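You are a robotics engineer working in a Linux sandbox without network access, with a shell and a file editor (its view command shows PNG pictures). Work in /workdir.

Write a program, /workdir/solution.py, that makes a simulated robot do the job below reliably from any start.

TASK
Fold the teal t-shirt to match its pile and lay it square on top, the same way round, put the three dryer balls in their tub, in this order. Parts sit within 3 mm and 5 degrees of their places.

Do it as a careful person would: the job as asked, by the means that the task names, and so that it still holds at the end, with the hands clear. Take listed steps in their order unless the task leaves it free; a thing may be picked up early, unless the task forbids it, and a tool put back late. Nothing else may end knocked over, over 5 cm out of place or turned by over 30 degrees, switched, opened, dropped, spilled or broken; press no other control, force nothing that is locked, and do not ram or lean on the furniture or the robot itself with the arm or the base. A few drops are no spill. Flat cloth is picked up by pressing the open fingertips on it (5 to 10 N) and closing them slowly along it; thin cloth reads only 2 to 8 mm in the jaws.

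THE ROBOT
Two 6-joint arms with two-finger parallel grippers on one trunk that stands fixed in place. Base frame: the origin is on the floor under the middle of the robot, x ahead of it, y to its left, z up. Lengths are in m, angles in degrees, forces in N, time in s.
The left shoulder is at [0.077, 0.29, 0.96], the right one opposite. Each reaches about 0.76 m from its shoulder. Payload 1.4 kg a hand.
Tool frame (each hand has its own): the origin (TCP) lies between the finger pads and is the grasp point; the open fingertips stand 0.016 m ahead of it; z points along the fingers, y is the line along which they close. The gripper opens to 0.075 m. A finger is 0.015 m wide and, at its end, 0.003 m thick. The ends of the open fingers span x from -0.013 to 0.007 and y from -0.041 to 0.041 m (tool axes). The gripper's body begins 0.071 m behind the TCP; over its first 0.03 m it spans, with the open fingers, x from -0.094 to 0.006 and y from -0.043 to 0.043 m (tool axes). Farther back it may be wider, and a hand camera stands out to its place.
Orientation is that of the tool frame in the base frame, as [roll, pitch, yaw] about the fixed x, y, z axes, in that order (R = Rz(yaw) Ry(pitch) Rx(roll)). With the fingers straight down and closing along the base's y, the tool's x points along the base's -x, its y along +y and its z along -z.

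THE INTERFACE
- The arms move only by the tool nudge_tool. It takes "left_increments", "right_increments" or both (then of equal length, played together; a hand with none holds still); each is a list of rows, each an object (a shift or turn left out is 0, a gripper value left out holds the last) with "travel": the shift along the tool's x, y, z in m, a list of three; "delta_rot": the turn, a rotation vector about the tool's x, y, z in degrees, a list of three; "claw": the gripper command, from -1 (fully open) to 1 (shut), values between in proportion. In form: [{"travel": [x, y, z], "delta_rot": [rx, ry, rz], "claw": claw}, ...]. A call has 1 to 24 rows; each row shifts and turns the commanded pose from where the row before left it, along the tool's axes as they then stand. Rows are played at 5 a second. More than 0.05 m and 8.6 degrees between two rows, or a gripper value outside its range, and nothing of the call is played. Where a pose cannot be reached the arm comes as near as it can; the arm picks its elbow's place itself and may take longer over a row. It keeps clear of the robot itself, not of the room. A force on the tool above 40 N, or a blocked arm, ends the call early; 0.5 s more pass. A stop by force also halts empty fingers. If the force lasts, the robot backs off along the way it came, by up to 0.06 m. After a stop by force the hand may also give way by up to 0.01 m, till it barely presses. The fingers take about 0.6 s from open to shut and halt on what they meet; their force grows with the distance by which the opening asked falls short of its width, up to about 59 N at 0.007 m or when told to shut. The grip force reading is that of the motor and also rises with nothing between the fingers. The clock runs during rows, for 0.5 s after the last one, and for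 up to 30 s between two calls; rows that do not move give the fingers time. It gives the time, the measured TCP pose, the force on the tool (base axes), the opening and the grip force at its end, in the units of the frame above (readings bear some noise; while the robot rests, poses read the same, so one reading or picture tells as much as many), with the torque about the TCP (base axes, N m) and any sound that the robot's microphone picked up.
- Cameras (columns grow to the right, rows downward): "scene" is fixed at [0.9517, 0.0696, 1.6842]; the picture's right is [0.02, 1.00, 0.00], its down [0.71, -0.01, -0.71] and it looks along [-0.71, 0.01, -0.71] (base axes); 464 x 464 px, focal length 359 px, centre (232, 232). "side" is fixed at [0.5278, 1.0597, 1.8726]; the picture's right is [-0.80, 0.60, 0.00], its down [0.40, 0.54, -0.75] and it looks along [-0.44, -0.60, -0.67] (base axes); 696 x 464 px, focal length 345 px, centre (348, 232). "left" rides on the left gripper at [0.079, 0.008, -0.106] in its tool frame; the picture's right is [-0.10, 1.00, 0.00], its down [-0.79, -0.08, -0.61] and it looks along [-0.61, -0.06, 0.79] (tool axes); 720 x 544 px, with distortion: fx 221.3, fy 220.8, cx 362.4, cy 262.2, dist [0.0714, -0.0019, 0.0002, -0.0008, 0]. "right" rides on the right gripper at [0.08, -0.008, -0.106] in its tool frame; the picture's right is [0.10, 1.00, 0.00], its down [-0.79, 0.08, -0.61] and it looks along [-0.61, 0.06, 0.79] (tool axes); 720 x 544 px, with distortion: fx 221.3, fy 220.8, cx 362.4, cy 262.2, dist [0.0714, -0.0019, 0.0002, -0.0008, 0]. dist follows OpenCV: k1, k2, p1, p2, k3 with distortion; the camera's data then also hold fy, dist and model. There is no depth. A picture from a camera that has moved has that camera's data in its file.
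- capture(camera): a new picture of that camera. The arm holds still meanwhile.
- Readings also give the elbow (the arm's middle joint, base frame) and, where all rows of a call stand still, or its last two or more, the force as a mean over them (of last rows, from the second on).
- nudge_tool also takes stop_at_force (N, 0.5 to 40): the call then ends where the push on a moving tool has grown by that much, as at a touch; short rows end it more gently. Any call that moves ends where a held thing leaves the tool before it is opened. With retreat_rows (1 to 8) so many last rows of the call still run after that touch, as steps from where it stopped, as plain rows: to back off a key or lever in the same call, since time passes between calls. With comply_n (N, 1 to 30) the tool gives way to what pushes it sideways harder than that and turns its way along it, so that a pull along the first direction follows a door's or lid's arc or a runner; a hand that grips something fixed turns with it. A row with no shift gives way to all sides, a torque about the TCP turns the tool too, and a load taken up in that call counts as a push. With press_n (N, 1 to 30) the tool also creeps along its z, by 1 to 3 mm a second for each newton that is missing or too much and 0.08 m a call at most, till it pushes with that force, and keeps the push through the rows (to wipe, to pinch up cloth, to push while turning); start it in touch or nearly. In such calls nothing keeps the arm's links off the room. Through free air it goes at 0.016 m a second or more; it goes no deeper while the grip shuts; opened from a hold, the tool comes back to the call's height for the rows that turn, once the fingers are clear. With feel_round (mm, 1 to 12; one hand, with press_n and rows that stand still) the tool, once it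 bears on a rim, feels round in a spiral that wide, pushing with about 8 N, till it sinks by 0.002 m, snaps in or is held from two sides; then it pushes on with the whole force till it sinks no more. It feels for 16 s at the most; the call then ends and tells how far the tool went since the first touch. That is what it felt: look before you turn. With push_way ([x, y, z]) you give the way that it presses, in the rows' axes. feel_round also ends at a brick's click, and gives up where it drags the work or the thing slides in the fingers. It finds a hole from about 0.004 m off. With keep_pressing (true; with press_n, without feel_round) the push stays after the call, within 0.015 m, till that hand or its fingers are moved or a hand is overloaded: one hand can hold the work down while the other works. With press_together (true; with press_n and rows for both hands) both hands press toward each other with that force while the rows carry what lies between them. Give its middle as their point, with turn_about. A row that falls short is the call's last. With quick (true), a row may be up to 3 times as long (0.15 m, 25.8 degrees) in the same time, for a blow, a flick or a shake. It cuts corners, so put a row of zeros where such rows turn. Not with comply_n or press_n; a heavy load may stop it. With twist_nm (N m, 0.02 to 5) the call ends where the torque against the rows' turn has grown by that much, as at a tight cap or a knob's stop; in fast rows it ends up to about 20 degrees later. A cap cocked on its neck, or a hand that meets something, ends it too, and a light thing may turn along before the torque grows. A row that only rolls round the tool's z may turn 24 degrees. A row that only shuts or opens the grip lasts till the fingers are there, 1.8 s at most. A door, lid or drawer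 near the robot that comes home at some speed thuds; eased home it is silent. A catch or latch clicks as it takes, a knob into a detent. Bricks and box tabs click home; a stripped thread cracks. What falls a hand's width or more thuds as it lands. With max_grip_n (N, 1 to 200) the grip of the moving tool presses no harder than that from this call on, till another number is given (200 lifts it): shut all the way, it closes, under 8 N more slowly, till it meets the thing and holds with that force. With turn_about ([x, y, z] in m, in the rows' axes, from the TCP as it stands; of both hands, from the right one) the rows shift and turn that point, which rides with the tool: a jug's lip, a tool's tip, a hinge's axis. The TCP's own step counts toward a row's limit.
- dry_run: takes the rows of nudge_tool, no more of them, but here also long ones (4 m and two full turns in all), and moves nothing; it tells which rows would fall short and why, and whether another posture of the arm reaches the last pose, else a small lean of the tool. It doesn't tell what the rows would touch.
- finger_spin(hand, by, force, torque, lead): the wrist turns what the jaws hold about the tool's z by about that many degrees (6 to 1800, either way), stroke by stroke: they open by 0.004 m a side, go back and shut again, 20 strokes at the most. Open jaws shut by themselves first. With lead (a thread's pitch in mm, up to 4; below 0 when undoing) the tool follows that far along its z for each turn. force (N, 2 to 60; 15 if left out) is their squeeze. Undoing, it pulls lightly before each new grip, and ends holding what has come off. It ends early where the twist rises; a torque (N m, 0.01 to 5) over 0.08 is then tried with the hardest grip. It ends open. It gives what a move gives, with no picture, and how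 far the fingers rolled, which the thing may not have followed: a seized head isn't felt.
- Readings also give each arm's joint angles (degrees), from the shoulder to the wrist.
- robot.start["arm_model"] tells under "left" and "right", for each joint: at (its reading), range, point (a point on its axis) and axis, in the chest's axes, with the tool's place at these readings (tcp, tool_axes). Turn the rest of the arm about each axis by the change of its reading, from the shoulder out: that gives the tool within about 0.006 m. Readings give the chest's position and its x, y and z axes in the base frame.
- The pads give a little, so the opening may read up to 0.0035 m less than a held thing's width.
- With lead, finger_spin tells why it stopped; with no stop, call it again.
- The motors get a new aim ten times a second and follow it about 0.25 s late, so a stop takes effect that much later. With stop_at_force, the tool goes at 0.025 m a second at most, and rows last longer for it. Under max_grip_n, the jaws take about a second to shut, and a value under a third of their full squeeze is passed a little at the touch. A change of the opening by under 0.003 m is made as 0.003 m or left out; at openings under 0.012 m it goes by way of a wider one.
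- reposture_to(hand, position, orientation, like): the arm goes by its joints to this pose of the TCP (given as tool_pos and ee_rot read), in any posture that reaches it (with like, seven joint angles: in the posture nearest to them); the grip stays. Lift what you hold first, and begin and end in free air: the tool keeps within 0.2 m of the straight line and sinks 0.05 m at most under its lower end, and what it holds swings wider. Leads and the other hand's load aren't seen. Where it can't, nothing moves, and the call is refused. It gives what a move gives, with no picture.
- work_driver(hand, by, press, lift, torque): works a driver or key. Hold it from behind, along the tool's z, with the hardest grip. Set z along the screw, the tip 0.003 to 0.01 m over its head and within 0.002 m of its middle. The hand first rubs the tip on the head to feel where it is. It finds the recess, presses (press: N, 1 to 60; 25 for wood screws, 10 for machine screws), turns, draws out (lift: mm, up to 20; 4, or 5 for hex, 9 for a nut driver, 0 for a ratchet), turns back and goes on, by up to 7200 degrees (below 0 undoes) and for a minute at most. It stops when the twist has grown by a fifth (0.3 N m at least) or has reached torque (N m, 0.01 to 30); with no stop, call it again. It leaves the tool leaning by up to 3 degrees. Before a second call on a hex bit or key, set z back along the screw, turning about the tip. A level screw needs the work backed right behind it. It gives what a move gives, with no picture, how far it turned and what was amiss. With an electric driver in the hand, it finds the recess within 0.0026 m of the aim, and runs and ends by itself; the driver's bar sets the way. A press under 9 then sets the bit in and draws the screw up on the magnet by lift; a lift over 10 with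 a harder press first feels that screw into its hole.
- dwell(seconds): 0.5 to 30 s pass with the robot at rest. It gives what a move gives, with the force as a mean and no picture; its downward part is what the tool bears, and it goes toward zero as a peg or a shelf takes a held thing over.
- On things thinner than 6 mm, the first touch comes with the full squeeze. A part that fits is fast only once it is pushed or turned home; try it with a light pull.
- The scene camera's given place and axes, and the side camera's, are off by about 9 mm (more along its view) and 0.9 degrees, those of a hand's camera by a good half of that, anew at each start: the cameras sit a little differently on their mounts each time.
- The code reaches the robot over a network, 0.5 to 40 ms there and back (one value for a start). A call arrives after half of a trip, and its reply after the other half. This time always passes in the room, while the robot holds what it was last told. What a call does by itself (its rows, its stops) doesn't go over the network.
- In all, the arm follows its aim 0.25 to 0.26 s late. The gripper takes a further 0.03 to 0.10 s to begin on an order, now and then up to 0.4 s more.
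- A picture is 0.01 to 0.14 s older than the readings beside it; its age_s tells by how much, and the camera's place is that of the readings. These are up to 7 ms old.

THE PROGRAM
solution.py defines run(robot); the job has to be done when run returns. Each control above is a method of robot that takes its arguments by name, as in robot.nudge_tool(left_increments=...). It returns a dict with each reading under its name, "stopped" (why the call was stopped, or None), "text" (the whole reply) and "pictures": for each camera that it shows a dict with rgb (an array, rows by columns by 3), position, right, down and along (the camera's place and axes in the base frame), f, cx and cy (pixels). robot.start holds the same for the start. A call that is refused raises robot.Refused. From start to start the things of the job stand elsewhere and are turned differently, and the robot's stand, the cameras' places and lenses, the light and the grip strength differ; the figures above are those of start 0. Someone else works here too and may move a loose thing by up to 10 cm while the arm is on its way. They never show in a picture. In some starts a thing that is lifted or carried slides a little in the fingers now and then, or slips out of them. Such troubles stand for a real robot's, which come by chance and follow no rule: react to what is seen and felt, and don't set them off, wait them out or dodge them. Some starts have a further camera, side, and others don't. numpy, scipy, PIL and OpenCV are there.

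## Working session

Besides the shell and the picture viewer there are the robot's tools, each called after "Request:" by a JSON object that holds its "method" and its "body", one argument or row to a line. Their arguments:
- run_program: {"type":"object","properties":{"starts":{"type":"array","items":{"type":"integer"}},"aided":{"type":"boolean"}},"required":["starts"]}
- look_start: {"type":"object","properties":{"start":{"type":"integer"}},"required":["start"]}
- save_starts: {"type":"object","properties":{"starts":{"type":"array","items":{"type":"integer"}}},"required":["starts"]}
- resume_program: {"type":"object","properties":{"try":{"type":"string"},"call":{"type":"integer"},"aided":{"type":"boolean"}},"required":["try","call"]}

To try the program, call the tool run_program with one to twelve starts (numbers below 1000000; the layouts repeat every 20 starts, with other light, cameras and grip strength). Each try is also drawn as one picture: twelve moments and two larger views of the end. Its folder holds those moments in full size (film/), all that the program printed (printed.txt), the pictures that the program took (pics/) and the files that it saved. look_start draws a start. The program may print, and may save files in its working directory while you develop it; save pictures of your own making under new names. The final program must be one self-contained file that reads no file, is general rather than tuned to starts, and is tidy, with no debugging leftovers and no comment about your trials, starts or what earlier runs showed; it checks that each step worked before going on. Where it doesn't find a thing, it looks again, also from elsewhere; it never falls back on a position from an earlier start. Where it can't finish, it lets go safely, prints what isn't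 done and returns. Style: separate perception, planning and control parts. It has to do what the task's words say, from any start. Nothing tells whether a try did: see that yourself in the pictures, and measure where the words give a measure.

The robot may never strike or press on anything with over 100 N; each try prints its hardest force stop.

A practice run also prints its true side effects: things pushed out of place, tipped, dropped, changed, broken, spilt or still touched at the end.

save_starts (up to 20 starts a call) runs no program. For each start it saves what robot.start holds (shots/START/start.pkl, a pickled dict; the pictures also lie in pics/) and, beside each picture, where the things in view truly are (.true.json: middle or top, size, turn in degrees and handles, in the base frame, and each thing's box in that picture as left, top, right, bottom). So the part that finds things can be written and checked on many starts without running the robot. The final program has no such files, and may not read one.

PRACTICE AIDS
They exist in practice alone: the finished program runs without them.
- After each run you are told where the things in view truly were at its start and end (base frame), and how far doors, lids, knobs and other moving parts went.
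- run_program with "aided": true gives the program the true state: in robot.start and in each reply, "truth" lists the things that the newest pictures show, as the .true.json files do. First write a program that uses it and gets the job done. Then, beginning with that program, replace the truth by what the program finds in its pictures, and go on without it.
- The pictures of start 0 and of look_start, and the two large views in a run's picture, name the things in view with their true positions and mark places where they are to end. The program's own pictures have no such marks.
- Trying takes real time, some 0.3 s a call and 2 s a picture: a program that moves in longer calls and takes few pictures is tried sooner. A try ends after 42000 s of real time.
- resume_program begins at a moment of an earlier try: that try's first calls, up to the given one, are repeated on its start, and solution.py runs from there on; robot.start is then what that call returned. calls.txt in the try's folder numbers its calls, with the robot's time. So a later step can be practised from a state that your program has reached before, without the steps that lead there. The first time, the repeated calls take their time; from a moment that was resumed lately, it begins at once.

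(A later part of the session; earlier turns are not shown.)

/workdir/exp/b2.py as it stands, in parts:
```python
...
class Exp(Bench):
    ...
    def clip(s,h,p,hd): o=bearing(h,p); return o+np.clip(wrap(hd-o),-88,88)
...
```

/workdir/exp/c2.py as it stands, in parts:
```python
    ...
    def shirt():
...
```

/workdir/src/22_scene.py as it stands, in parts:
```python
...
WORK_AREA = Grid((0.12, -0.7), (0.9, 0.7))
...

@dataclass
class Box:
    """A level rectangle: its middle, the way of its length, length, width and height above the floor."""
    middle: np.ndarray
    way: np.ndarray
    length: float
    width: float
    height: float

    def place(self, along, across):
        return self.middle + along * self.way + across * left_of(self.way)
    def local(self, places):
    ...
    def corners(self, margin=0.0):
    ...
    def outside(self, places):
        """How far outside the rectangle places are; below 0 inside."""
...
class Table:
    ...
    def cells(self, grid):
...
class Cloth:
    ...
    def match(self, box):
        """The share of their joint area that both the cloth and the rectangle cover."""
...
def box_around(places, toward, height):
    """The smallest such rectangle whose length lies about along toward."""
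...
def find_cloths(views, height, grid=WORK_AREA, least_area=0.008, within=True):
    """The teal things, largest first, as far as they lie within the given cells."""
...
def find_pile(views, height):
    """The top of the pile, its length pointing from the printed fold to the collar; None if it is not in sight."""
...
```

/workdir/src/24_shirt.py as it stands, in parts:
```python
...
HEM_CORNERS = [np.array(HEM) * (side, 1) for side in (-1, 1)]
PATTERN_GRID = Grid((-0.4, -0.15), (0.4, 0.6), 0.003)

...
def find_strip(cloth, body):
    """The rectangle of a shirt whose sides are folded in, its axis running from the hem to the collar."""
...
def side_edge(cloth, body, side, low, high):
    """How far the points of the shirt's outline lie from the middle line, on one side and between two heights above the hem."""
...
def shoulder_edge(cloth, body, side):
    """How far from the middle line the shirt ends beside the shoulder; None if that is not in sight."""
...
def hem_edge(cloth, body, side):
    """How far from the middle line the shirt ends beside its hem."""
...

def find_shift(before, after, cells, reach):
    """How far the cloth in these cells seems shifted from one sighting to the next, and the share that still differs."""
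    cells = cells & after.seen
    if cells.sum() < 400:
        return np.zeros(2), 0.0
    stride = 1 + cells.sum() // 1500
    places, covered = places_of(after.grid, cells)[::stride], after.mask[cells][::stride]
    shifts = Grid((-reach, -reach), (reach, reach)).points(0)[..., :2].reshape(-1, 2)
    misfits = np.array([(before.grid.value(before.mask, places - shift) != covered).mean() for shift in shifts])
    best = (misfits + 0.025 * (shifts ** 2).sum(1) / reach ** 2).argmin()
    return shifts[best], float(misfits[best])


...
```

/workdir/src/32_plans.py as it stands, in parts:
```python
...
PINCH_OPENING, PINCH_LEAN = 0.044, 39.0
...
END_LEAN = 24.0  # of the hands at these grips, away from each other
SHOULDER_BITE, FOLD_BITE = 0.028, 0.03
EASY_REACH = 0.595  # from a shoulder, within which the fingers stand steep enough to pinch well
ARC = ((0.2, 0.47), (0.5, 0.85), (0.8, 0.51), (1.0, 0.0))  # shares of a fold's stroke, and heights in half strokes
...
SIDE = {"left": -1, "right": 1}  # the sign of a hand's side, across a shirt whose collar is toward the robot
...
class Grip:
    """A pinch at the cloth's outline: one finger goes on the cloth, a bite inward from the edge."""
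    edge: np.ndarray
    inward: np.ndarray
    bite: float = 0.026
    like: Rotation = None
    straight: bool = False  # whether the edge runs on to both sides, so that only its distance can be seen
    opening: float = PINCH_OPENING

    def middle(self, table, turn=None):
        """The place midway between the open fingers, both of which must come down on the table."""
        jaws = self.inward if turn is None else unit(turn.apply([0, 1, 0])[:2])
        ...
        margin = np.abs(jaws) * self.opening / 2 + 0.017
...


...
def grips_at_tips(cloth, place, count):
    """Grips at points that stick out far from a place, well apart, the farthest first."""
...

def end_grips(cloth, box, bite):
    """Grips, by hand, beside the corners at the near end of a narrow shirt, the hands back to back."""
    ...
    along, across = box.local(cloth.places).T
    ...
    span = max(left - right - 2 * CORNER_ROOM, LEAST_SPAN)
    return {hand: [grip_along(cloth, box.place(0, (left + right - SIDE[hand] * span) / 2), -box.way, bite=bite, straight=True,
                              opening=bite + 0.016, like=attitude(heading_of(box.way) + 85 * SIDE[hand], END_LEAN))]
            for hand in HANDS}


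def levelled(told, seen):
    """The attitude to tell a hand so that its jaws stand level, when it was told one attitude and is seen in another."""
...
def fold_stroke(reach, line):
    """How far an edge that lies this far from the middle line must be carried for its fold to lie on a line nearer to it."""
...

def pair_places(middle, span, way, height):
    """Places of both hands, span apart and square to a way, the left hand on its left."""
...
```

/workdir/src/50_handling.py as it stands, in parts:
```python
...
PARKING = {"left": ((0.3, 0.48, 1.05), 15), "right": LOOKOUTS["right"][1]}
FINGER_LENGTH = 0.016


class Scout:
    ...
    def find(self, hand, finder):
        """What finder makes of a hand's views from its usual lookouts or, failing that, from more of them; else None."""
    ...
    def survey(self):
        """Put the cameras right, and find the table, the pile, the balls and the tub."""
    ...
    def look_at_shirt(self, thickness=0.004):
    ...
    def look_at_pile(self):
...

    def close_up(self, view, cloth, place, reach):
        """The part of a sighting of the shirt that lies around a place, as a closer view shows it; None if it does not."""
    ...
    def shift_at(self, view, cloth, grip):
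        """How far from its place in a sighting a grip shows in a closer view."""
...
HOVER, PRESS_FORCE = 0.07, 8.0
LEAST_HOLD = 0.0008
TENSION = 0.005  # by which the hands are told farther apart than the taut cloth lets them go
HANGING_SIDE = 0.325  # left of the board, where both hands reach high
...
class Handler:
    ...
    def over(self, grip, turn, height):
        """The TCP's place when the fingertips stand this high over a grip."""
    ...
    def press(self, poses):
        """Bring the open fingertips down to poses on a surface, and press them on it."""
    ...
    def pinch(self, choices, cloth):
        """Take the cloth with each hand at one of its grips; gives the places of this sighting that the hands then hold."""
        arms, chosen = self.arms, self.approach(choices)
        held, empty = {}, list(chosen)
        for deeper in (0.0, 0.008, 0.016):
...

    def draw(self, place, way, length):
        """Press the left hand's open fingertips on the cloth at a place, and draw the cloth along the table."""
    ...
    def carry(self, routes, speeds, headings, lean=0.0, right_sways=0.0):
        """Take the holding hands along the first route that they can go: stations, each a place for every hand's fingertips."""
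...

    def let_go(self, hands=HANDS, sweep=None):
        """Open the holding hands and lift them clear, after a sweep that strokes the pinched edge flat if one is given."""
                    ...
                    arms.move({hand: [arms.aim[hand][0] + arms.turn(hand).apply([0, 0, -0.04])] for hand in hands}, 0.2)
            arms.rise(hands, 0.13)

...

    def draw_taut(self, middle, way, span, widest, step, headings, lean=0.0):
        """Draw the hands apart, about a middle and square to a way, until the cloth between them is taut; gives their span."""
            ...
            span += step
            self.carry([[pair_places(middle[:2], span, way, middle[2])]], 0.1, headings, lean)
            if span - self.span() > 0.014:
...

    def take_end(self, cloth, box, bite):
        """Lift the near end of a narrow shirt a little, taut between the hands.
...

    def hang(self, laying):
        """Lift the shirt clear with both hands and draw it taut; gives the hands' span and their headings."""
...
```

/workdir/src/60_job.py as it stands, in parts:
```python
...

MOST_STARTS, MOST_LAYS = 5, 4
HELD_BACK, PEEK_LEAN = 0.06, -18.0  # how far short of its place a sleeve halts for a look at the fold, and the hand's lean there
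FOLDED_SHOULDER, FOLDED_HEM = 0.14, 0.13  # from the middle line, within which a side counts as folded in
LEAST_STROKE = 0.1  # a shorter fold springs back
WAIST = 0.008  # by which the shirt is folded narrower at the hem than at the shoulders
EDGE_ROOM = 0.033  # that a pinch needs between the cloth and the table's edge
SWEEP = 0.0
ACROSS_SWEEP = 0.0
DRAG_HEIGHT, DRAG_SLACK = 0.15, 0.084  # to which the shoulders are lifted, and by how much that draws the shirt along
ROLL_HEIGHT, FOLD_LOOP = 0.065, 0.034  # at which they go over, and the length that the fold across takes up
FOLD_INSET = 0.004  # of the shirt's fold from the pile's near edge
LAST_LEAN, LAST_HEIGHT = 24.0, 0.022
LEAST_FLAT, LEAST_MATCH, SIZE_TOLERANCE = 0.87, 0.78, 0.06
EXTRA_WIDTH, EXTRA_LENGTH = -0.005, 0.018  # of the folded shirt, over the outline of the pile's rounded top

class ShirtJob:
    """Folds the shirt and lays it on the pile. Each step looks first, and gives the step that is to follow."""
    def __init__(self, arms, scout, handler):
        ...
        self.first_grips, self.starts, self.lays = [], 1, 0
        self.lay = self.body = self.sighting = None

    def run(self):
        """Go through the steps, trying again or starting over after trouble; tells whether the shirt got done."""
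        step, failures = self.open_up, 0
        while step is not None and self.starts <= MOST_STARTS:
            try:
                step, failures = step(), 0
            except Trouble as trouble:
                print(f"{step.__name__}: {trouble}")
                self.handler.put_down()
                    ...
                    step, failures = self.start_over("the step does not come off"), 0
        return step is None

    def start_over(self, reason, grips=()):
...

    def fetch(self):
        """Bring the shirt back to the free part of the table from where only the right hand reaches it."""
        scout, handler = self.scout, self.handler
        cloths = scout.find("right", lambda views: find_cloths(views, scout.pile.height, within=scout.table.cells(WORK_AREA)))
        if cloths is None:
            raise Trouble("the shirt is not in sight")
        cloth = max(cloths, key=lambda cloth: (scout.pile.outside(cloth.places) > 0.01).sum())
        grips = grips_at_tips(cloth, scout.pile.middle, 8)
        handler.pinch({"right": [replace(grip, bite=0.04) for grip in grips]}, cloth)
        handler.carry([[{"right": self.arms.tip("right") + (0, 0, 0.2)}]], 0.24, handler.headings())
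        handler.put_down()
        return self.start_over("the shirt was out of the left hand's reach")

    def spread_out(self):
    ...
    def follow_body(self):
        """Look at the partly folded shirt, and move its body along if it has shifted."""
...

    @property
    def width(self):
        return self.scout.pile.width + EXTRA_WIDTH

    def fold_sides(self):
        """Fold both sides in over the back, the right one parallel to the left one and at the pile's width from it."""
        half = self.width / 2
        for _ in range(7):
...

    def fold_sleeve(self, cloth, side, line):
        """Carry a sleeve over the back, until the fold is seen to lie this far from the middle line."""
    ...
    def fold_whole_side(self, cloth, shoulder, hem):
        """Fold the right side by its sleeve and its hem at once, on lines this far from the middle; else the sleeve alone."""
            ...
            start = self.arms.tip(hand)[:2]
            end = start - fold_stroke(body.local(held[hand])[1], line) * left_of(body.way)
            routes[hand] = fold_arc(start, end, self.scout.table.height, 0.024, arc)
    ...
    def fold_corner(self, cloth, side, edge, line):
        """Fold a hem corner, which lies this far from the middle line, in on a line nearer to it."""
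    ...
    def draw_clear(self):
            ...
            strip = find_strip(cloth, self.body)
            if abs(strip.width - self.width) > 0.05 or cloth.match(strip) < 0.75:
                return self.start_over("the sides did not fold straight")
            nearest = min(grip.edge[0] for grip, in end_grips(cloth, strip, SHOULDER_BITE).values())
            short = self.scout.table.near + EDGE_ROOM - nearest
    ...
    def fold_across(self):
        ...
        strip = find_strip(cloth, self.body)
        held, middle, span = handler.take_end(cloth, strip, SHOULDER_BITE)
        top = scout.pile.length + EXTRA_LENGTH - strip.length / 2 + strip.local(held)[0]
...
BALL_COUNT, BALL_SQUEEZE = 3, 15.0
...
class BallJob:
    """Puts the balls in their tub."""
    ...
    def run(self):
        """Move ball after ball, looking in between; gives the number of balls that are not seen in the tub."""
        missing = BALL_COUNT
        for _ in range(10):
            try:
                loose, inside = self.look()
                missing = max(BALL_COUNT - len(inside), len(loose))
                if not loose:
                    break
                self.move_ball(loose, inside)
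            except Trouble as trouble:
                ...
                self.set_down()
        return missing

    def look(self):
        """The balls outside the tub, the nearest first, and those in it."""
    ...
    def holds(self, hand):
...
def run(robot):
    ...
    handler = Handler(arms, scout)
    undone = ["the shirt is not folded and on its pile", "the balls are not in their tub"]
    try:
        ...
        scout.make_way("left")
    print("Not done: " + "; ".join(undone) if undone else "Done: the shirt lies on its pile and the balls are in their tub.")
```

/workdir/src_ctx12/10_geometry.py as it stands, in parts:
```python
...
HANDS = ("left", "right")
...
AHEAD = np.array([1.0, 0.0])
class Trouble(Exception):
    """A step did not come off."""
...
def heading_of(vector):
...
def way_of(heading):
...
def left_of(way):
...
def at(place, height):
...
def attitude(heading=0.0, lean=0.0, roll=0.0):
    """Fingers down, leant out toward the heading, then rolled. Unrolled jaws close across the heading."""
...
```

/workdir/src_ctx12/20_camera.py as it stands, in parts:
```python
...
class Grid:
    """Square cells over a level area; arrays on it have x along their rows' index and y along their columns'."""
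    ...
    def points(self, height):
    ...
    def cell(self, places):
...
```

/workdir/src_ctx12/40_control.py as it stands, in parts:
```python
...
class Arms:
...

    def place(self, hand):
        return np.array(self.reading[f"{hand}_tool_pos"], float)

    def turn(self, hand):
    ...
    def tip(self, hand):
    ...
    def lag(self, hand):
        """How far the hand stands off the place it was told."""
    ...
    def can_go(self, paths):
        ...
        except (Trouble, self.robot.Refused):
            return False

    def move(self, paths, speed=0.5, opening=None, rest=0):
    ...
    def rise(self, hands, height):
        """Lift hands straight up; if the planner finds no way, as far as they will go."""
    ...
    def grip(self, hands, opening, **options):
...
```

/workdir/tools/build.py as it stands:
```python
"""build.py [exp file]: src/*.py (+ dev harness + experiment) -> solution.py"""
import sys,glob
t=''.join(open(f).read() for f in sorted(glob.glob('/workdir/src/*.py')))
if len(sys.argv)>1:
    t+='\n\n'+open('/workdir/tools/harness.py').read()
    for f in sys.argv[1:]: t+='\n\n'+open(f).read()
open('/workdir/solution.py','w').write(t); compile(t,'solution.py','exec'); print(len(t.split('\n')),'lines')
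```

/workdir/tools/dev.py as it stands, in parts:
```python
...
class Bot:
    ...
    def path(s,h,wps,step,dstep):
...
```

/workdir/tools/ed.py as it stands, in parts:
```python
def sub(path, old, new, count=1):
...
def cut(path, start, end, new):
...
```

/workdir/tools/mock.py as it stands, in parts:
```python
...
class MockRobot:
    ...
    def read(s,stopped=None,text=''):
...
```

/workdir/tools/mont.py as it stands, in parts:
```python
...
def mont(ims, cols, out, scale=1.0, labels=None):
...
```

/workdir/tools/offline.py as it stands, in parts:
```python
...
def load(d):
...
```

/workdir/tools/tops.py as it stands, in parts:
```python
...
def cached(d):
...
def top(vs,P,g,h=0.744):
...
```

View /workdir/view/a.png

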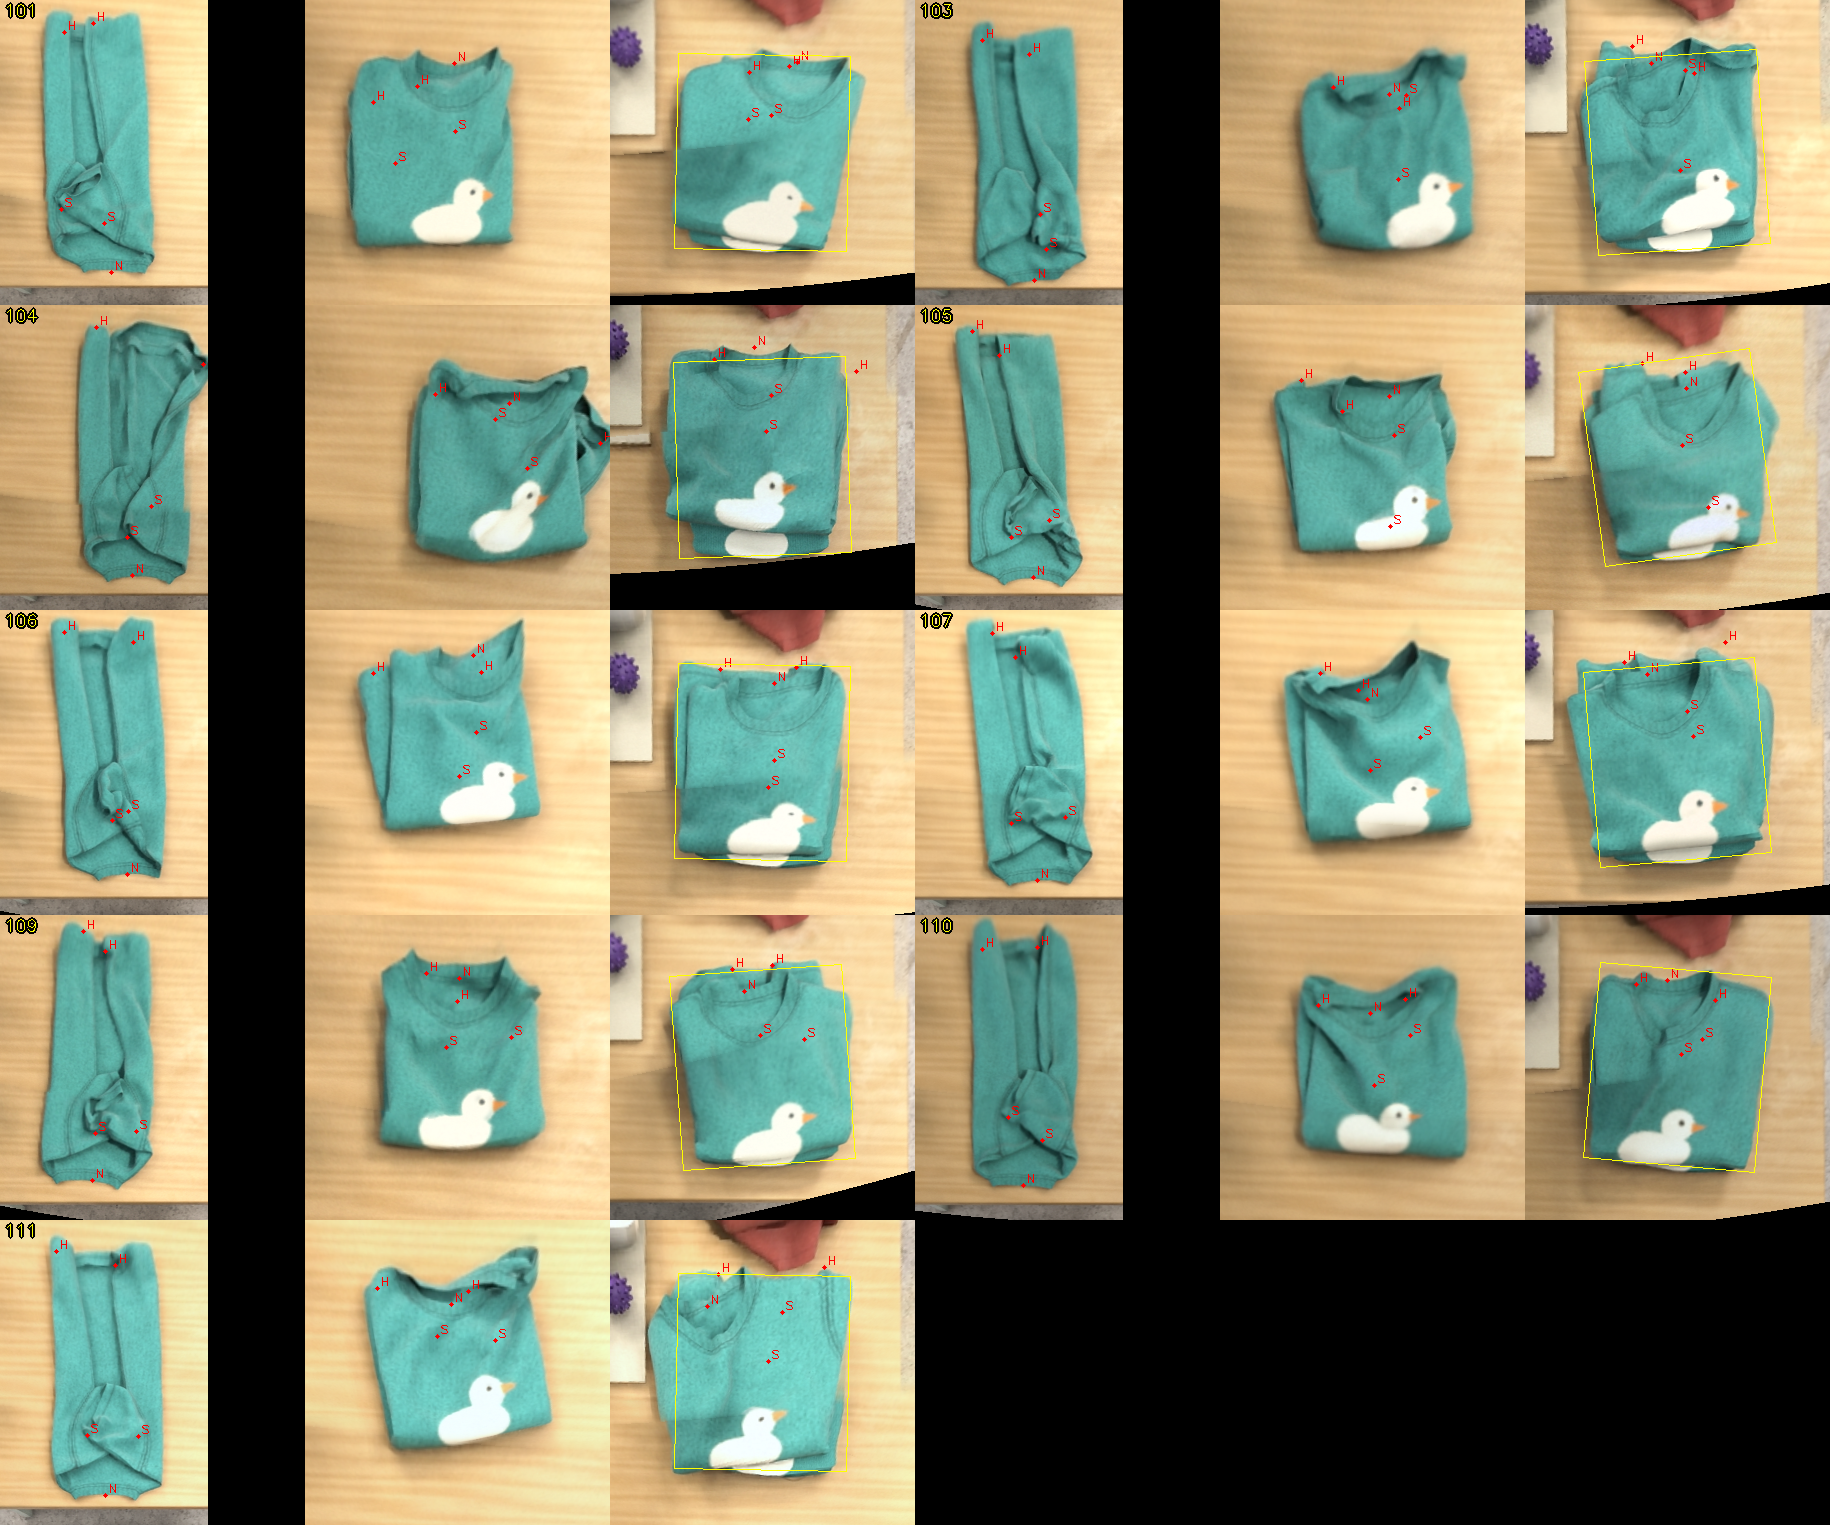

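```bash
cd /workdir && cat > /tmp/cmp.py <<'EOF'
__name__='x'
exec(open('/workdir/tools/tops.py').read())
ims=[];L=[]
for n in ('101','106','109','110'):
    V=cached(f'runs/021_start{n}'); W=[v for v in V if 'look_at_pile' in v.stack][-2:]; S=[v for v in V if 'check_stack' in v.stack][-2:]
    t=max([x for x in W[-1].truth if x['name']=='folded teal t-shirt'],key=lambda x:x['centre'][2]); c=np.array(t['centre'][:2]); g=Grid(c-0.16,c+0.16,0.0007)
    b=Box(c,way_of(t['yaw']+90),0.244,0.215,0)
    for vs,h in ((W,0.777),(S,0.797)):
        im=top(vs,None,g,h); cv2.polylines(im,[np.array([(np.array(g.shape)-1-g.cell(p))[::-1] for p in b.corners()])],True,(0,255,255),1); ims.append(im); L.append(n)
mont(ims,4,'view/a.png',1.0,L)
EOF
python /tmp/cmp.py
```

```text
(no output)
```

View /workdir/view/a.png

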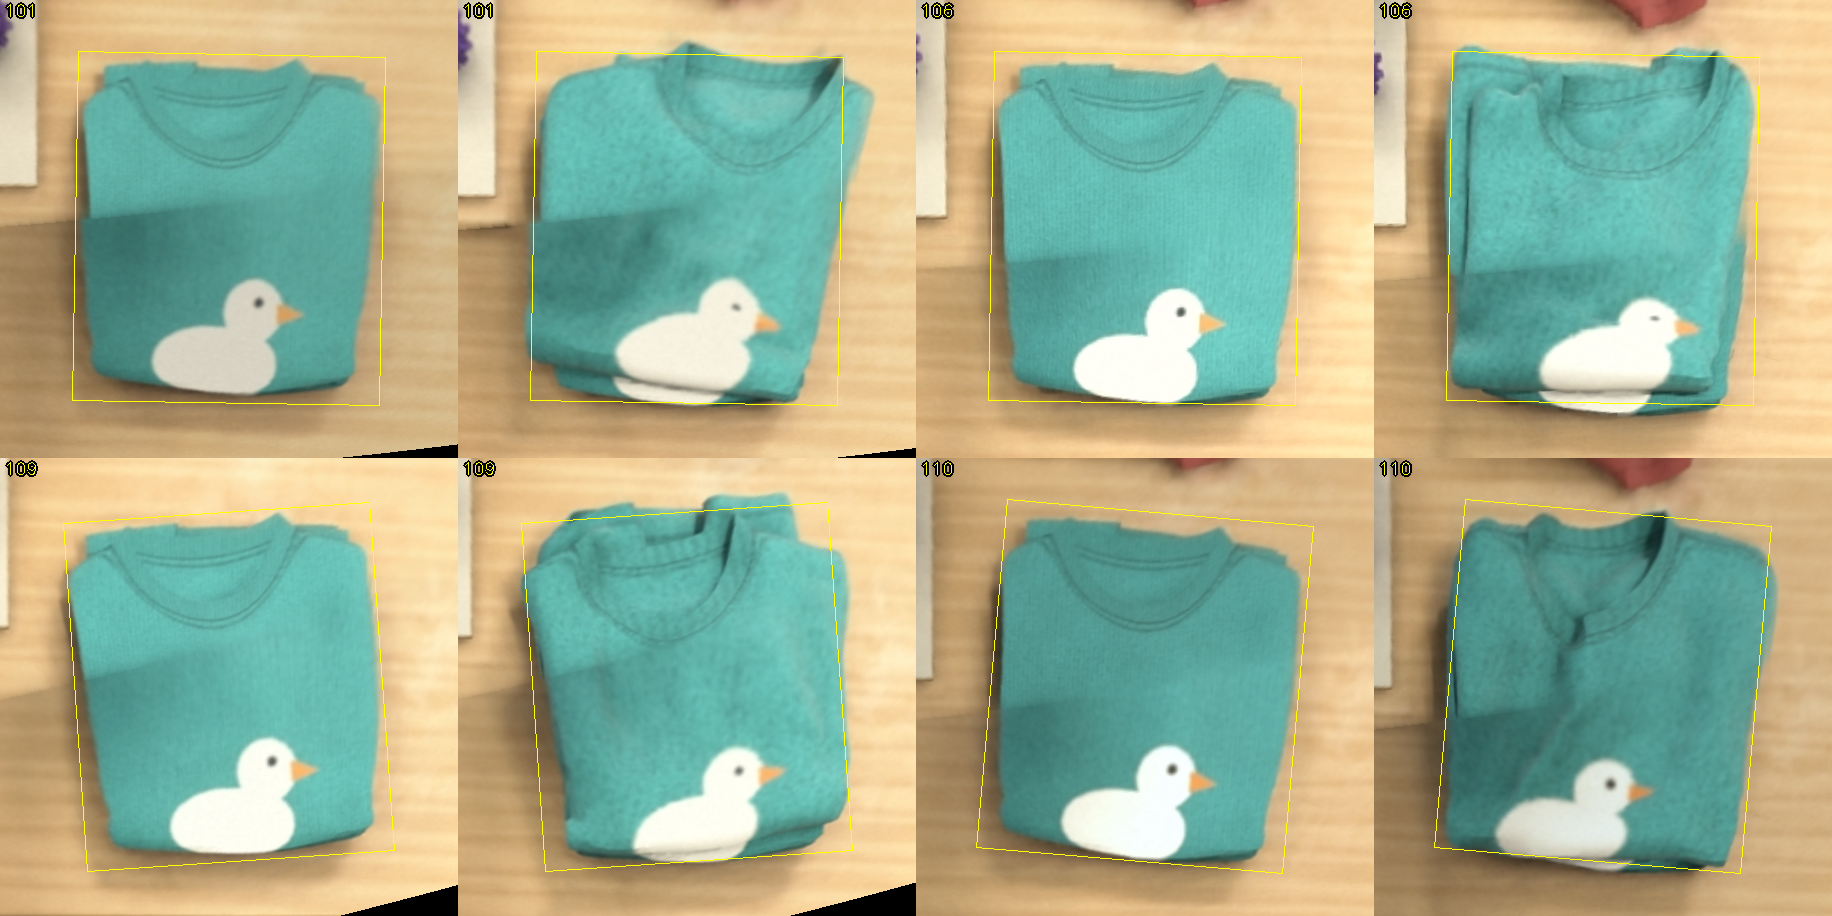

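```bash
cd /workdir && for b in 017 018 019 020; do for d in runs/${b}_*; do [ -f $d/notes.txt ] && sed -n '/== stack/,$p' $d/notes.txt | grep '  held' | sed -E "s/.*\} //; s/ \(\[\[.*//; s/^/${d##*/} /"; done; done; cat > /tmp/fl.py <<'EOF'
__name__='x'
exec(open('/workdir/tools/tops.py').read())
import re,glob
for d in sorted(glob.glob('runs/021_*')+glob.glob('runs/020_*')):
    T=open(d+'/notes.txt').read().split('\n'); I=[i for i,l in enumerate(T) if '== draw_clear' in l]
    if not I: continue
    l=T[I[0]-1]; n=int(l.split()[0]); m=re.search(r'Box\(\[(.*?)\] hd (\S+) L',l)
    if not m: continue
    body=Box(np.array(eval(m[1])),way_of(float(m[2])),0.475,0.356,0)
    W=[v for v in cached(d) if v.hand=='left' and v.n<=n][-2:]
    c=find_cloths(W,0.744,within=WORK_AREA.points(0)[...,1]>-0.1)[0]; s=find_strip(c,body)
    hems={k:hem_edge(c,body,k) for k in (1,-1)}
    print(d[5:],'hems',np.array(list(hems.values())),'flanks',np.array([np.quantile(np.r_[side_edge(c,body,k,0,0.2),hems[k]],0.85) for k in (1,-1)]),'match %.3f W %.3f'%(c.match(s),s.width),'out %.3f'%(np.abs(s.local(c.rim)[:,1]).max()-s.width/2))
EOF
python /tmp/fl.py
```

```text
020_start81 [(0.0072, 26, -83), (0.0072, 32, 83)]
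020_start82 [(0.0056, 25, -75), (0.0044, 30, -263)]
020_start83 [(0.0069, 26, -75), (0.0063, 29, 90)]
020_start87 [(0.0068, 25, -83), (0.0052, 31, 90)]
020_start88 [(0.0057, 21, -90), (0.0053, 32, 82)]
020_start89 [(0.0043, 25, -82), (0.0041, 36, 83)]
020_start91 [(0.0084, 24, -90), (0.0044, 31, 83)]
020_start81 hems [0.076 0.108] flanks [0.086 0.11 ] match 0.925 W 0.194 out 0.004
020_start82 hems [0.068 0.118] flanks [0.078 0.117] match 0.917 W 0.197 out 0.008
020_start83 hems [0.073 0.107] flanks [0.081 0.107] match 0.905 W 0.185 out 0.010
020_start84 hems [0.108 0.091] flanks [0.103 0.113] match 0.898 W 0.204 out 0.019
020_start87 hems [0.069 0.104] flanks [0.079 0.103] match 0.902 W 0.188 out 0.010
020_start88 hems [0.079 0.102] flanks [0.084 0.111] match 0.898 W 0.199 out 0.006
020_start89 hems [0.077 0.1  ] flanks [0.087 0.104] match 0.835 W 0.175 out 0.027
020_start91 hems [0.077 0.094] flanks [0.082 0.108] match 0.909 W 0.194 out 0.009
021_start101 hems [0.063 0.115] flanks [0.071 0.119] match 0.932 W 0.189 out 0.005
021_start103 hems [0.07  0.116] flanks [0.076 0.116] match 0.923 W 0.188 out 0.007
021_start104 hems [0.113 0.08 ] flanks [0.148 0.095] match 0.863 W 0.219 out 0.022
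021_start105 hems [0.064 0.114] flanks [0.074 0.116] match 0.915 W 0.183 out 0.011
021_start106 hems [0.077 0.11 ] flanks [0.084 0.109] match 0.927 W 0.189 out 0.005
021_start107 hems [0.075 0.108] flanks [0.096 0.108] match 0.910 W 0.193 out 0.006
021_start109 hems [0.091 0.078] flanks [0.096 0.078] match 0.904 W 0.188 out 0.008
021_start110 hems [0.084 0.084] flanks [0.099 0.087] match 0.909 W 0.187 out 0.005
021_start111 hems [0.091 0.101] flanks [0.099 0.103] match 0.927 W 0.200 out 0.007
```

```bash
cd /workdir && cp -r src src_ctx13 && cat > /tmp/e.py <<'EOF'
exec(open('/workdir/tools/ed.py').read())
# plans
sub(P,"SHOULDER_BITE, FOLD_BITE = 0.028, 0.03\n","""LEAST_HOLD = 0.0008  # the opening of shut fingers that have cloth between them
SHOULDER_PINCH = dict(bite=0.028, opening=0.044)
FOLD_PINCH = dict(bite=0.035, opening=0.058, thickness=0.0038)
""")
sub(P,"""    opening: float = PINCH_OPENING

""","""    opening: float = PINCH_OPENING
    thickness: float = LEAST_HOLD  # that the jaws read at least when they hold all the layers

""")
sub(P,"def end_grips(cloth, box, bite):","def end_grips(cloth, box, pinch):")
sub(P,"""-box.way, bite=bite, straight=True,
                              opening=bite + 0.016, like=attitude(heading_of(box.way) + 85 * SIDE[hand], END_LEAN))]""","""-box.way, straight=True,
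                              like=attitude(heading_of(box.way) + 85 * SIDE[hand], END_LEAN), **pinch)]""")
cut(P,"def pair_places(","\n\n\n# ====",'''def pair_places(middle, span, way, height, skew=0.0):
    """Places of both hands, span apart across a way: the left hand on its left, and farther along it by skew."""
    return {hand: at(middle - SIDE[hand] * (span * left_of(way) + skew * way) / 2, height) for hand in HANDS}''')
sub(P,"""def levelled(""",'''@dataclass
class EndHold:
    """Both hands' hold on the near end of a narrow shirt."""
    middle: np.ndarray  # midway between the hands
    held: np.ndarray  # the same spot of the cloth, in the sighting
    span: float
    skew: float  # how much farther along the shirt the left hand holds it than the right


def levelled(''')
# control
sub(C,"""    def place(self, hand):
        return np.array(self.reading[f"{hand}_tool_pos"], float)
""","""    @property
    def time(self):
        return self.reading["t"]

    def place(self, hand):
        return np.array(self.reading[f"{hand}_tool_pos"], float)
""")
# handling
sub(H,"LEAST_HOLD = 0.0008\n","")
cut(H,"        held, empty = {}, list(chosen)","    def draw(self",'''        held, amiss, deeper = {}, list(chosen), dict.fromkeys(chosen, 0.0)
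        for last in (False, False, True):
            shifts, poses = {}, {}
            for hand in amiss:
                view, (grip, turn) = self.scout.eyes.look(hand), chosen[hand]
                shifts[hand], turn = self.scout.shift_at(view, cloth, grip), levelled(turn, view.turn)
                chosen[hand] = grip, turn
                poses[hand] = self.over(replace(grip, edge=grip.edge + shifts[hand], bite=grip.bite + deeper[hand]), turn, 0), turn
            self.press(poses)
            self.holding, self.pressing = self.holding | set(amiss), True
            arms.grip(amiss, 0.0)
            held.update({hand: arms.tip(hand)[:2] - shifts[hand] for hand in amiss})
            amiss = [hand for hand in amiss if arms.opening(hand) <= (LEAST_HOLD if last else chosen[hand][0].thickness)]
            if not amiss:
                return held
            deeper.update({hand: deeper[hand] + 0.008 for hand in amiss if not self.holds(hand)})
            self.holding -= set(amiss)
            arms.move({hand: [arms.place(hand) + (0, 0, 0.008)] for hand in amiss}, 0.2)
            arms.grip(amiss, chosen[amiss[0]][0].opening)
            arms.move({hand: [self.over(*chosen[hand], HOVER)] for hand in amiss}, 0.2)
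        raise Trouble(f"the {amiss[0]} hand gets no cloth between its fingers")

''')
cut(H,"    def let_go(self","            arms.rise(hands, 0.13)",'''    def let_go(self, hands=HANDS):
        """Open the holding hands and lift them clear; leaning fingers are first drawn back out of the cloth."""
        arms, hands = self.arms, [hand for hand in hands if hand in self.holding]
        self.holding, self.pressing = self.holding - set(hands), False
        if hands:
            with suppress(Trouble):
                arms.grip(hands, 0.03)
                if min(arms.turn(hand).apply([0, 0, -1])[2] for hand in hands) < np.cos(np.radians(20)):
                    arms.move({hand: [arms.aim[hand][0] + arms.turn(hand).apply([0, 0, -0.04])] for hand in hands}, 0.2)
''')
sub(H,"step, headings, lean=0.0):","step, headings, lean=0.0, skew=0.0):")
sub(H,"[[pair_places(middle[:2], span, way, middle[2])]], 0.1,","[[pair_places(middle[:2], span, way, middle[2], skew)]], 0.1,")
cut(H,"    def take_end(self","    def hang(self",'''    def take_end(self, cloth, box, pinch):
        """Lift the near end of a narrow shirt a little, taut between the hands; gives their hold."""
        grips, way = end_grips(cloth, box, pinch), box.way * np.sign(box.way[0])
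        left, right = (grips[hand][0].edge for hand in HANDS)
        held = np.mean(list(self.pinch(grips, cloth).values()), axis=0)
        crept = (held - (left + right) / 2) @ left_of(way) * left_of(way)
        middle = (self.arms.tip("left") + self.arms.tip("right"))[:2] / 2 - crept
        span, skew = (left - right) @ left_of(way), (left - right) @ way
        span = self.draw_taut(at(middle, self.scout.table.height + 0.045), way, span - 0.004, span + 0.03, 0.012,
                              self.headings(), END_LEAN, skew)
        return EndHold(middle, held - crept, span + TENSION, skew)

''')
sub(H,"    def close_up(self",'''    def look_at_stack(self):
        """The pile with the shirt on it."""
        def finder(views):
            return [cloth for cloth in find_cloths(views, self.pile.height + FOLDED_THICKNESS)
                    if self.pile.outside(cloth.places).min() < -0.05]

        stacks = self.find("right", finder)
        if stacks is None:
            raise Trouble("the pile is not in sight")
        return stacks[0]

    def close_up(self''')
sub(H,"FINGER_LENGTH = 0.016\n","FINGER_LENGTH, FOLDED_THICKNESS = 0.016, 0.016\n")
# shirt perception
sub(T,"def find_shift(",'''def overhangs(stack, pile):
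    """How far the outline of a stack stands out beyond the pile's edges: near and right, then far and left."""
    local = pile.local(stack.rim)
    return np.array([-local.min(0), local.max(0)]) - np.array([pile.length, pile.width]) / 2 - PILE_BULGE


def find_shift(''')
sub(T,"PATTERN_GRID = Grid(","PILE_BULGE = 0.008  # of the pile's sides beyond the rectangle of its top\nPATTERN_GRID = Grid(")
# job
cut(J,"MOST_STARTS, MOST_LAYS","HELD_BACK","""MOST_STARTS, MOST_LAYS = 10, 4
FUSSY_TIME, LAST_TIME = 700.0, 1100.0  # until which small flaws are reason to start over, and at which the shirt is given up
""")
cut(J,"SWEEP = 0.0\nACROSS","DRAG_HEIGHT","SKEW_GAIN, SKEW_BIAS = 1.0, 0.0\n")
sub(J,"0.065, 0.034  #","0.065, 0.054  #")
cut(J,"FOLD_INSET = ","EXTRA_WIDTH",'''FOLD_INSET, LAY_DRIFT = 0.016, 0.005  # of the fingertips from the pile's near edge, and of the shirt to the left as it is laid
LEAST_FLAT = 0.87
MOST_MISMATCH, WIDTH_TOLERANCE, LENGTH_TOLERANCE, MOST_OVERHANG = 0.125, 0.024, 0.04, 0.02
''')
sub(J,"""        self.lay = self.body = self.sighting = None
""","""        self.lay = self.body = self.sighting = None
        self.done = False
""")
sub(J,"self.starts <= MOST_STARTS:","self.starts <= MOST_STARTS and self.arms.time < LAST_TIME:")
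sub(J,"        return step is None\n","        return self.done\n")
cut(J,"    def fetch(self)","        handler.carry([[{\"right\": self.arms.tip",'''    def fetch(self):
        """Bring the shirt back to the free part of the table from the pile, or from where only the right hand reaches it."""
        scout, handler, pile = self.scout, self.handler, self.scout.pile
        cloths = scout.find("right", lambda views: find_cloths(views, pile.height, within=scout.table.cells(WORK_AREA)))
        if cloths is None:
            raise Trouble("the shirt is not in sight")
        cloth = max(cloths, key=lambda cloth: (pile.outside(cloth.places) > 0.01).sum())
        if pile.outside(cloth.rim).max() > 0.07:
            grips = [replace(grip, bite=0.04) for grip in grips_at_tips(cloth, pile.middle, 8)]
        else:
            grips = [Grip(pile.place(0.015 - pile.length / 2, 0), pile.way, bite=PINCH_OPENING)]
        handler.pinch({"right": grips}, cloth)
''')
sub(J,'"the shirt was out of the left hand\'s reach"','"the shirt had to be fetched back"')
cut(J,"    def fold_sides(self)","    def fold_sleeve(self",'''    def is_neat(self, cloth, box, length=None):
        """Whether the cloth fills a rectangle of the pile's width, and of this length if one is given."""
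        flaws = [(1 - cloth.match(box)) / MOST_MISMATCH, abs(box.width - self.scout.pile.width + 0.002) / WIDTH_TOLERANCE,
                 abs(box.length - (length or box.length)) / LENGTH_TOLERANCE]
        return max(flaws) < (1 if self.arms.time < FUSSY_TIME else 2)

    def fold_sides(self):
        """Fold both sides in over the back, the right one parallel to the left one and at the pile's width from it."""
        half = self.width / 2
        for _ in range(7):
            cloth, body = self.follow_body(), self.body
            open_sleeve = {side: side_edge(cloth, body, side, 0.25, 0.48).max(initial=0) > FOLDED_SHOULDER for side in (-1, 1)}
            flanks = {side: flank_edge(cloth, body, side) for side in (-1, 1)}
            shoulder = np.clip(self.width - (shoulder_edge(cloth, body, -1) or half), half - 0.015, half + 0.015)
            hem = min(self.width - WAIST - hem_edge(cloth, body, -1), half + 0.004)
            if open_sleeve[-1]:
                self.fold_sleeve(cloth, -1, half - LEFT_DEEPER)
            elif flanks[-1] > FOLDED_HEM:
                self.fold_corner(cloth, -1, flanks[-1], half)
            elif open_sleeve[1]:
                self.fold_whole_side(cloth, shoulder, hem)
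            elif flanks[1] > hem + 0.035:
                self.fold_corner(cloth, 1, flanks[1], hem)
            else:
                break
        return self.draw_clear

''')
sub(J,"WAIST = 0.008","LEFT_DEEPER = 0.003  # by which the left sleeve is folded deeper, since the hem follows it only in part\nWAIST = 0.008")
sub(J,"end = start - fold_stroke(body.local(held[hand])[1], line) * left_of(body.way)","end = start - max(fold_stroke(body.local(held[hand])[1], line), LEAST_STROKE) * left_of(body.way)")
sub(T,"def overhangs(",'''def flank_edge(cloth, body, side):
    """How far from the middle line the widest part of the shirt's lower half ends."""
    return float(np.quantile(np.r_[side_edge(cloth, body, side, 0.0, 0.2), 0.05], 0.85))


def overhangs(''')
sub(J,"if abs(strip.width - self.width) > 0.05 or cloth.match(strip) < 0.75:","if not self.is_neat(cloth, strip):")
sub(J,"end_grips(cloth, strip, SHOULDER_BITE)","end_grips(cloth, strip, SHOULDER_PINCH)")
cut(J,"        held, middle, span = handler.take_end(cloth, strip","\n\n# =====",'''        hold = handler.take_end(cloth, strip, SHOULDER_PINCH)
        top = scout.pile.length + EXTRA_LENGTH - strip.length / 2 + strip.local(hold.held)[0]

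        def station(ahead, height, skew):
            return pair_places(hold.middle - ahead * strip.way, hold.span, -strip.way, table.height + height, skew * (SKEW_GAIN * hold.skew + SKEW_BIAS))

        def route(back, short):
            end = back - DRAG_SLACK + 2 * top + FOLD_LOOP - short
            return [station(back, DRAG_HEIGHT, 1), station(back + 0.045, 0.02 + ROLL_HEIGHT, 0.5), station(back + 0.13, ROLL_HEIGHT, 0),
                    station(end - 0.09, ROLL_HEIGHT, -1), station(end - 0.02, 0.052, -1), station(end, 0.03, -1)]

        back = table.near - 0.035 - hold.middle[0]
        handler.carry((route(back + less, short) for less, short in ((0, 0), (0.012, 0), (0, 0.015), (0.012, 0.03), (0.025, 0.05))),
                      0.16, handler.headings(), END_LEAN)
        handler.let_go()
        return self.stack

    def stack(self):
        """Hang the folded shirt from its fold, carry it over the balls, and lay it on the pile from the collar end on."""
        scout, handler, arms = self.scout, self.handler, self.arms
        pile = scout.look_at_pile()
        cloth = scout.look_at_shirt(0.012)
        packet = box_around(cloth.places, AHEAD, cloth.height)
        if not (cloth.shows_print and self.is_neat(cloth, packet, pile.length)):
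            return self.start_over("the folded shirt does not match the pile")
        hold = handler.take_end(cloth, packet, FOLD_PINCH)
        depth = max(pile.length + EXTRA_LENGTH, packet.length + 0.015) - 0.025
        handler.carry([[pair_places(hold.middle + ahead * depth * packet.way, hold.span, packet.way, height) for ahead, height in
                        ((0.5, scout.table.height + 0.8 * depth), (0.3, pile.height + depth + 0.07))]],
                      0.2, handler.headings(), END_LEAN)
        headings = {hand: heading + heading_of(pile.way) - heading_of(packet.way) for hand, heading in handler.headings().items()}

        def station(ahead, height):
            return pair_places(pile.place(FOLD_INSET - pile.length / 2 + ahead, -LAY_DRIFT), hold.span, pile.way, pile.height + height)

        handler.carry(([station(0.04, depth + 0.08), station(far, depth + 0.03), station(far, depth - 0.02),
                        station(0.35 * far, 0.5 * depth), station(0.02, 0.05)]
                       for far in np.arange(depth + 0.01, depth - 0.08, -0.01)), (0.24, 0.15, 0.12, 0.12, 0.12), headings, END_LEAN)
        lags = {hand: at((arms.lag("left") + arms.lag("right")) / 2, arms.lag(hand)[2]) for hand in HANDS}
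        handler.carry(([{hand: place - share * lags[hand] for hand, place in station(0, 0.022).items()}] for share in (1, 0)),
                      0.1, headings, END_LEAN)
        handler.let_go()
        return self.check_stack

    def check_stack(self):
        """See that the shirt keeps to the pile's edges; if not, it is taken off again while there is time."""
        out = overhangs(self.scout.look_at_stack(), self.scout.pile)
        self.done = max(out.max(), out.sum(0).max() - 0.008) < MOST_OVERHANG
        if self.done or self.arms.time > FUSSY_TIME:
            return None
        print(f"the shirt stands out {out.max():.3f} m beyond the pile")
        return self.fetch
''')
cut(J,"    undone = [\"the shirt is not","    except Trouble as trouble:\n        print(trouble)",'''    undone = {"shirt": "the shirt does not lie neatly on its pile", "balls": "not all the balls are seen in their tub"}
    try:
        scout.survey()
        for name, job in (("shirt", ShirtJob(arms, scout, handler)), ("balls", BallJob(arms, scout))):
            if job.run():
                del undone[name]
''')
sub(J,'"; ".join(undone) if','"; ".join(undone.values()) if')
sub(J,'''looking in between; gives the number of balls that are not seen in the tub."""
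        missing = BALL_COUNT
''','''looking in between; tells whether all are seen in the tub."""
''')
sub(J,"""                missing = max(BALL_COUNT - len(inside), len(loose))
                if not loose:
                    break
""","""                if not loose:
                    return len(inside) >= BALL_COUNT
""")
sub(J,"        return missing\n","        return False\n")
EOF
cat tools/ed.py; python /tmp/e.py && python tools/build.py && cat > /tmp/oh.py <<'EOF'
__name__='x'
exec(open('/workdir/tools/tops.py').read())
import glob
for d in sorted(glob.glob(f'runs/{sys.argv[1]}_*')):
    V=cached(d); W=[v for v in V if 'look_at_pile' in v.stack][-2:]; S=[v for v in V if 'check_stack' in v.stack][-2:]
    if not S: continue
    p=find_pile(W,0.7785); c=[c for c in find_cloths(S,0.7785+FOLDED_THICKNESS) if p.outside(c.places).min()<-0.05][0]; o=overhangs(c,p)
    print(d[-3:],(o.ravel()*1000).round(),(o.sum(0)*1000).round())
EOF
python /tmp/oh.py 021
```

```text
def sub(path, old, new, count=1):
    path='/workdir/'+path; t=open(path).read(); assert old in t, (path, old[:60]); open(path,'w').write(t.replace(old,new,count))
def cut(path, start, end, new):
    path='/workdir/'+path; t=open(path).read(); i=t.index(start); j=t.index(end,i) if end else len(t); open(path,'w').write(t[:i]+new+t[j:])
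G,K,S,T,M,P,C,H,J=['src/'+n+'.py' for n in '10_geometry 20_camera 22_scene 24_shirt 30_motion 32_plans 40_control 50_handling 60_job'.split()]
1999 lines
101 [ 3. 24. 12.  3.] [15. 27.]
103 [ 1.  0. 26. 11.] [27. 11.]
104 [-0.  5. 30. 19.] [30. 24.]
105 [ 2. 29. 12.  1.] [14. 29.]
106 [ 2. -5. 11.  4.] [13. -0.]
107 [ 1. 15. 23. 22.] [24. 37.]
109 [ 1.  9. 14.  3.] [15. 12.]
110 [ 2.  7. 12.  4.] [14. 11.]
111 [ 2.  5. 15. 35.] [16. 40.]
```

```bash
cd /workdir && python - <<'EOF'
exec(open('/workdir/tools/offline.py').read())
for d in sorted(glob.glob('runs/01[3-9]_*')+glob.glob('runs/02*_*')):
    if not os.path.exists(d+'/log.pkl'): continue
    first={}; moved=set()
    for e in load(d):
        T=e.get('truth') or []
        for nm in ('folded teal t-shirt','ball tub','red shorts'):
            t=[x for x in T if x['name']==nm and 'centre' in x]
            if nm[0]=='f': t=[x for x in t if x['centre'][2]>0.76]
            if t:
                c=np.array(t[0]['centre']); first.setdefault(nm,c)
                if np.linalg.norm(c-first[nm])>0.006: moved.add((nm,round(float(np.linalg.norm(c-first[nm])),2)))
        b=[x['centre'] for x in T if x['name']=='dryer ball']
        if len(b)==3 and 'BallJob' not in str(e.get('stack')) and 'move_ball' not in str(e.get('stack')):
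            first.setdefault('b',np.sum(b,0))
            if np.linalg.norm(np.sum(b,0)-first['b'])>0.01 and not any(m[0]=='b' for m in moved): moved.add(('b',e.get('t')))
    if moved: print(d,moved)
EOF
```

```text
runs/013_start24 {('b', 328.8)}
runs/016_start60 {('b', 350.7)}
runs/016_start63 {('b', 506.2)}
runs/016_start64 {('b', 375.0)}
runs/016_start68 {('b', 280.3)}
runs/016_start69 {('b', 276.9)}
runs/016_start70 {('b', 312.9)}
runs/016_start72 {('b', 299.5)}
runs/016_start75 {('b', 574.8)}
runs/020_start89 {('folded teal t-shirt', 0.01)}
```

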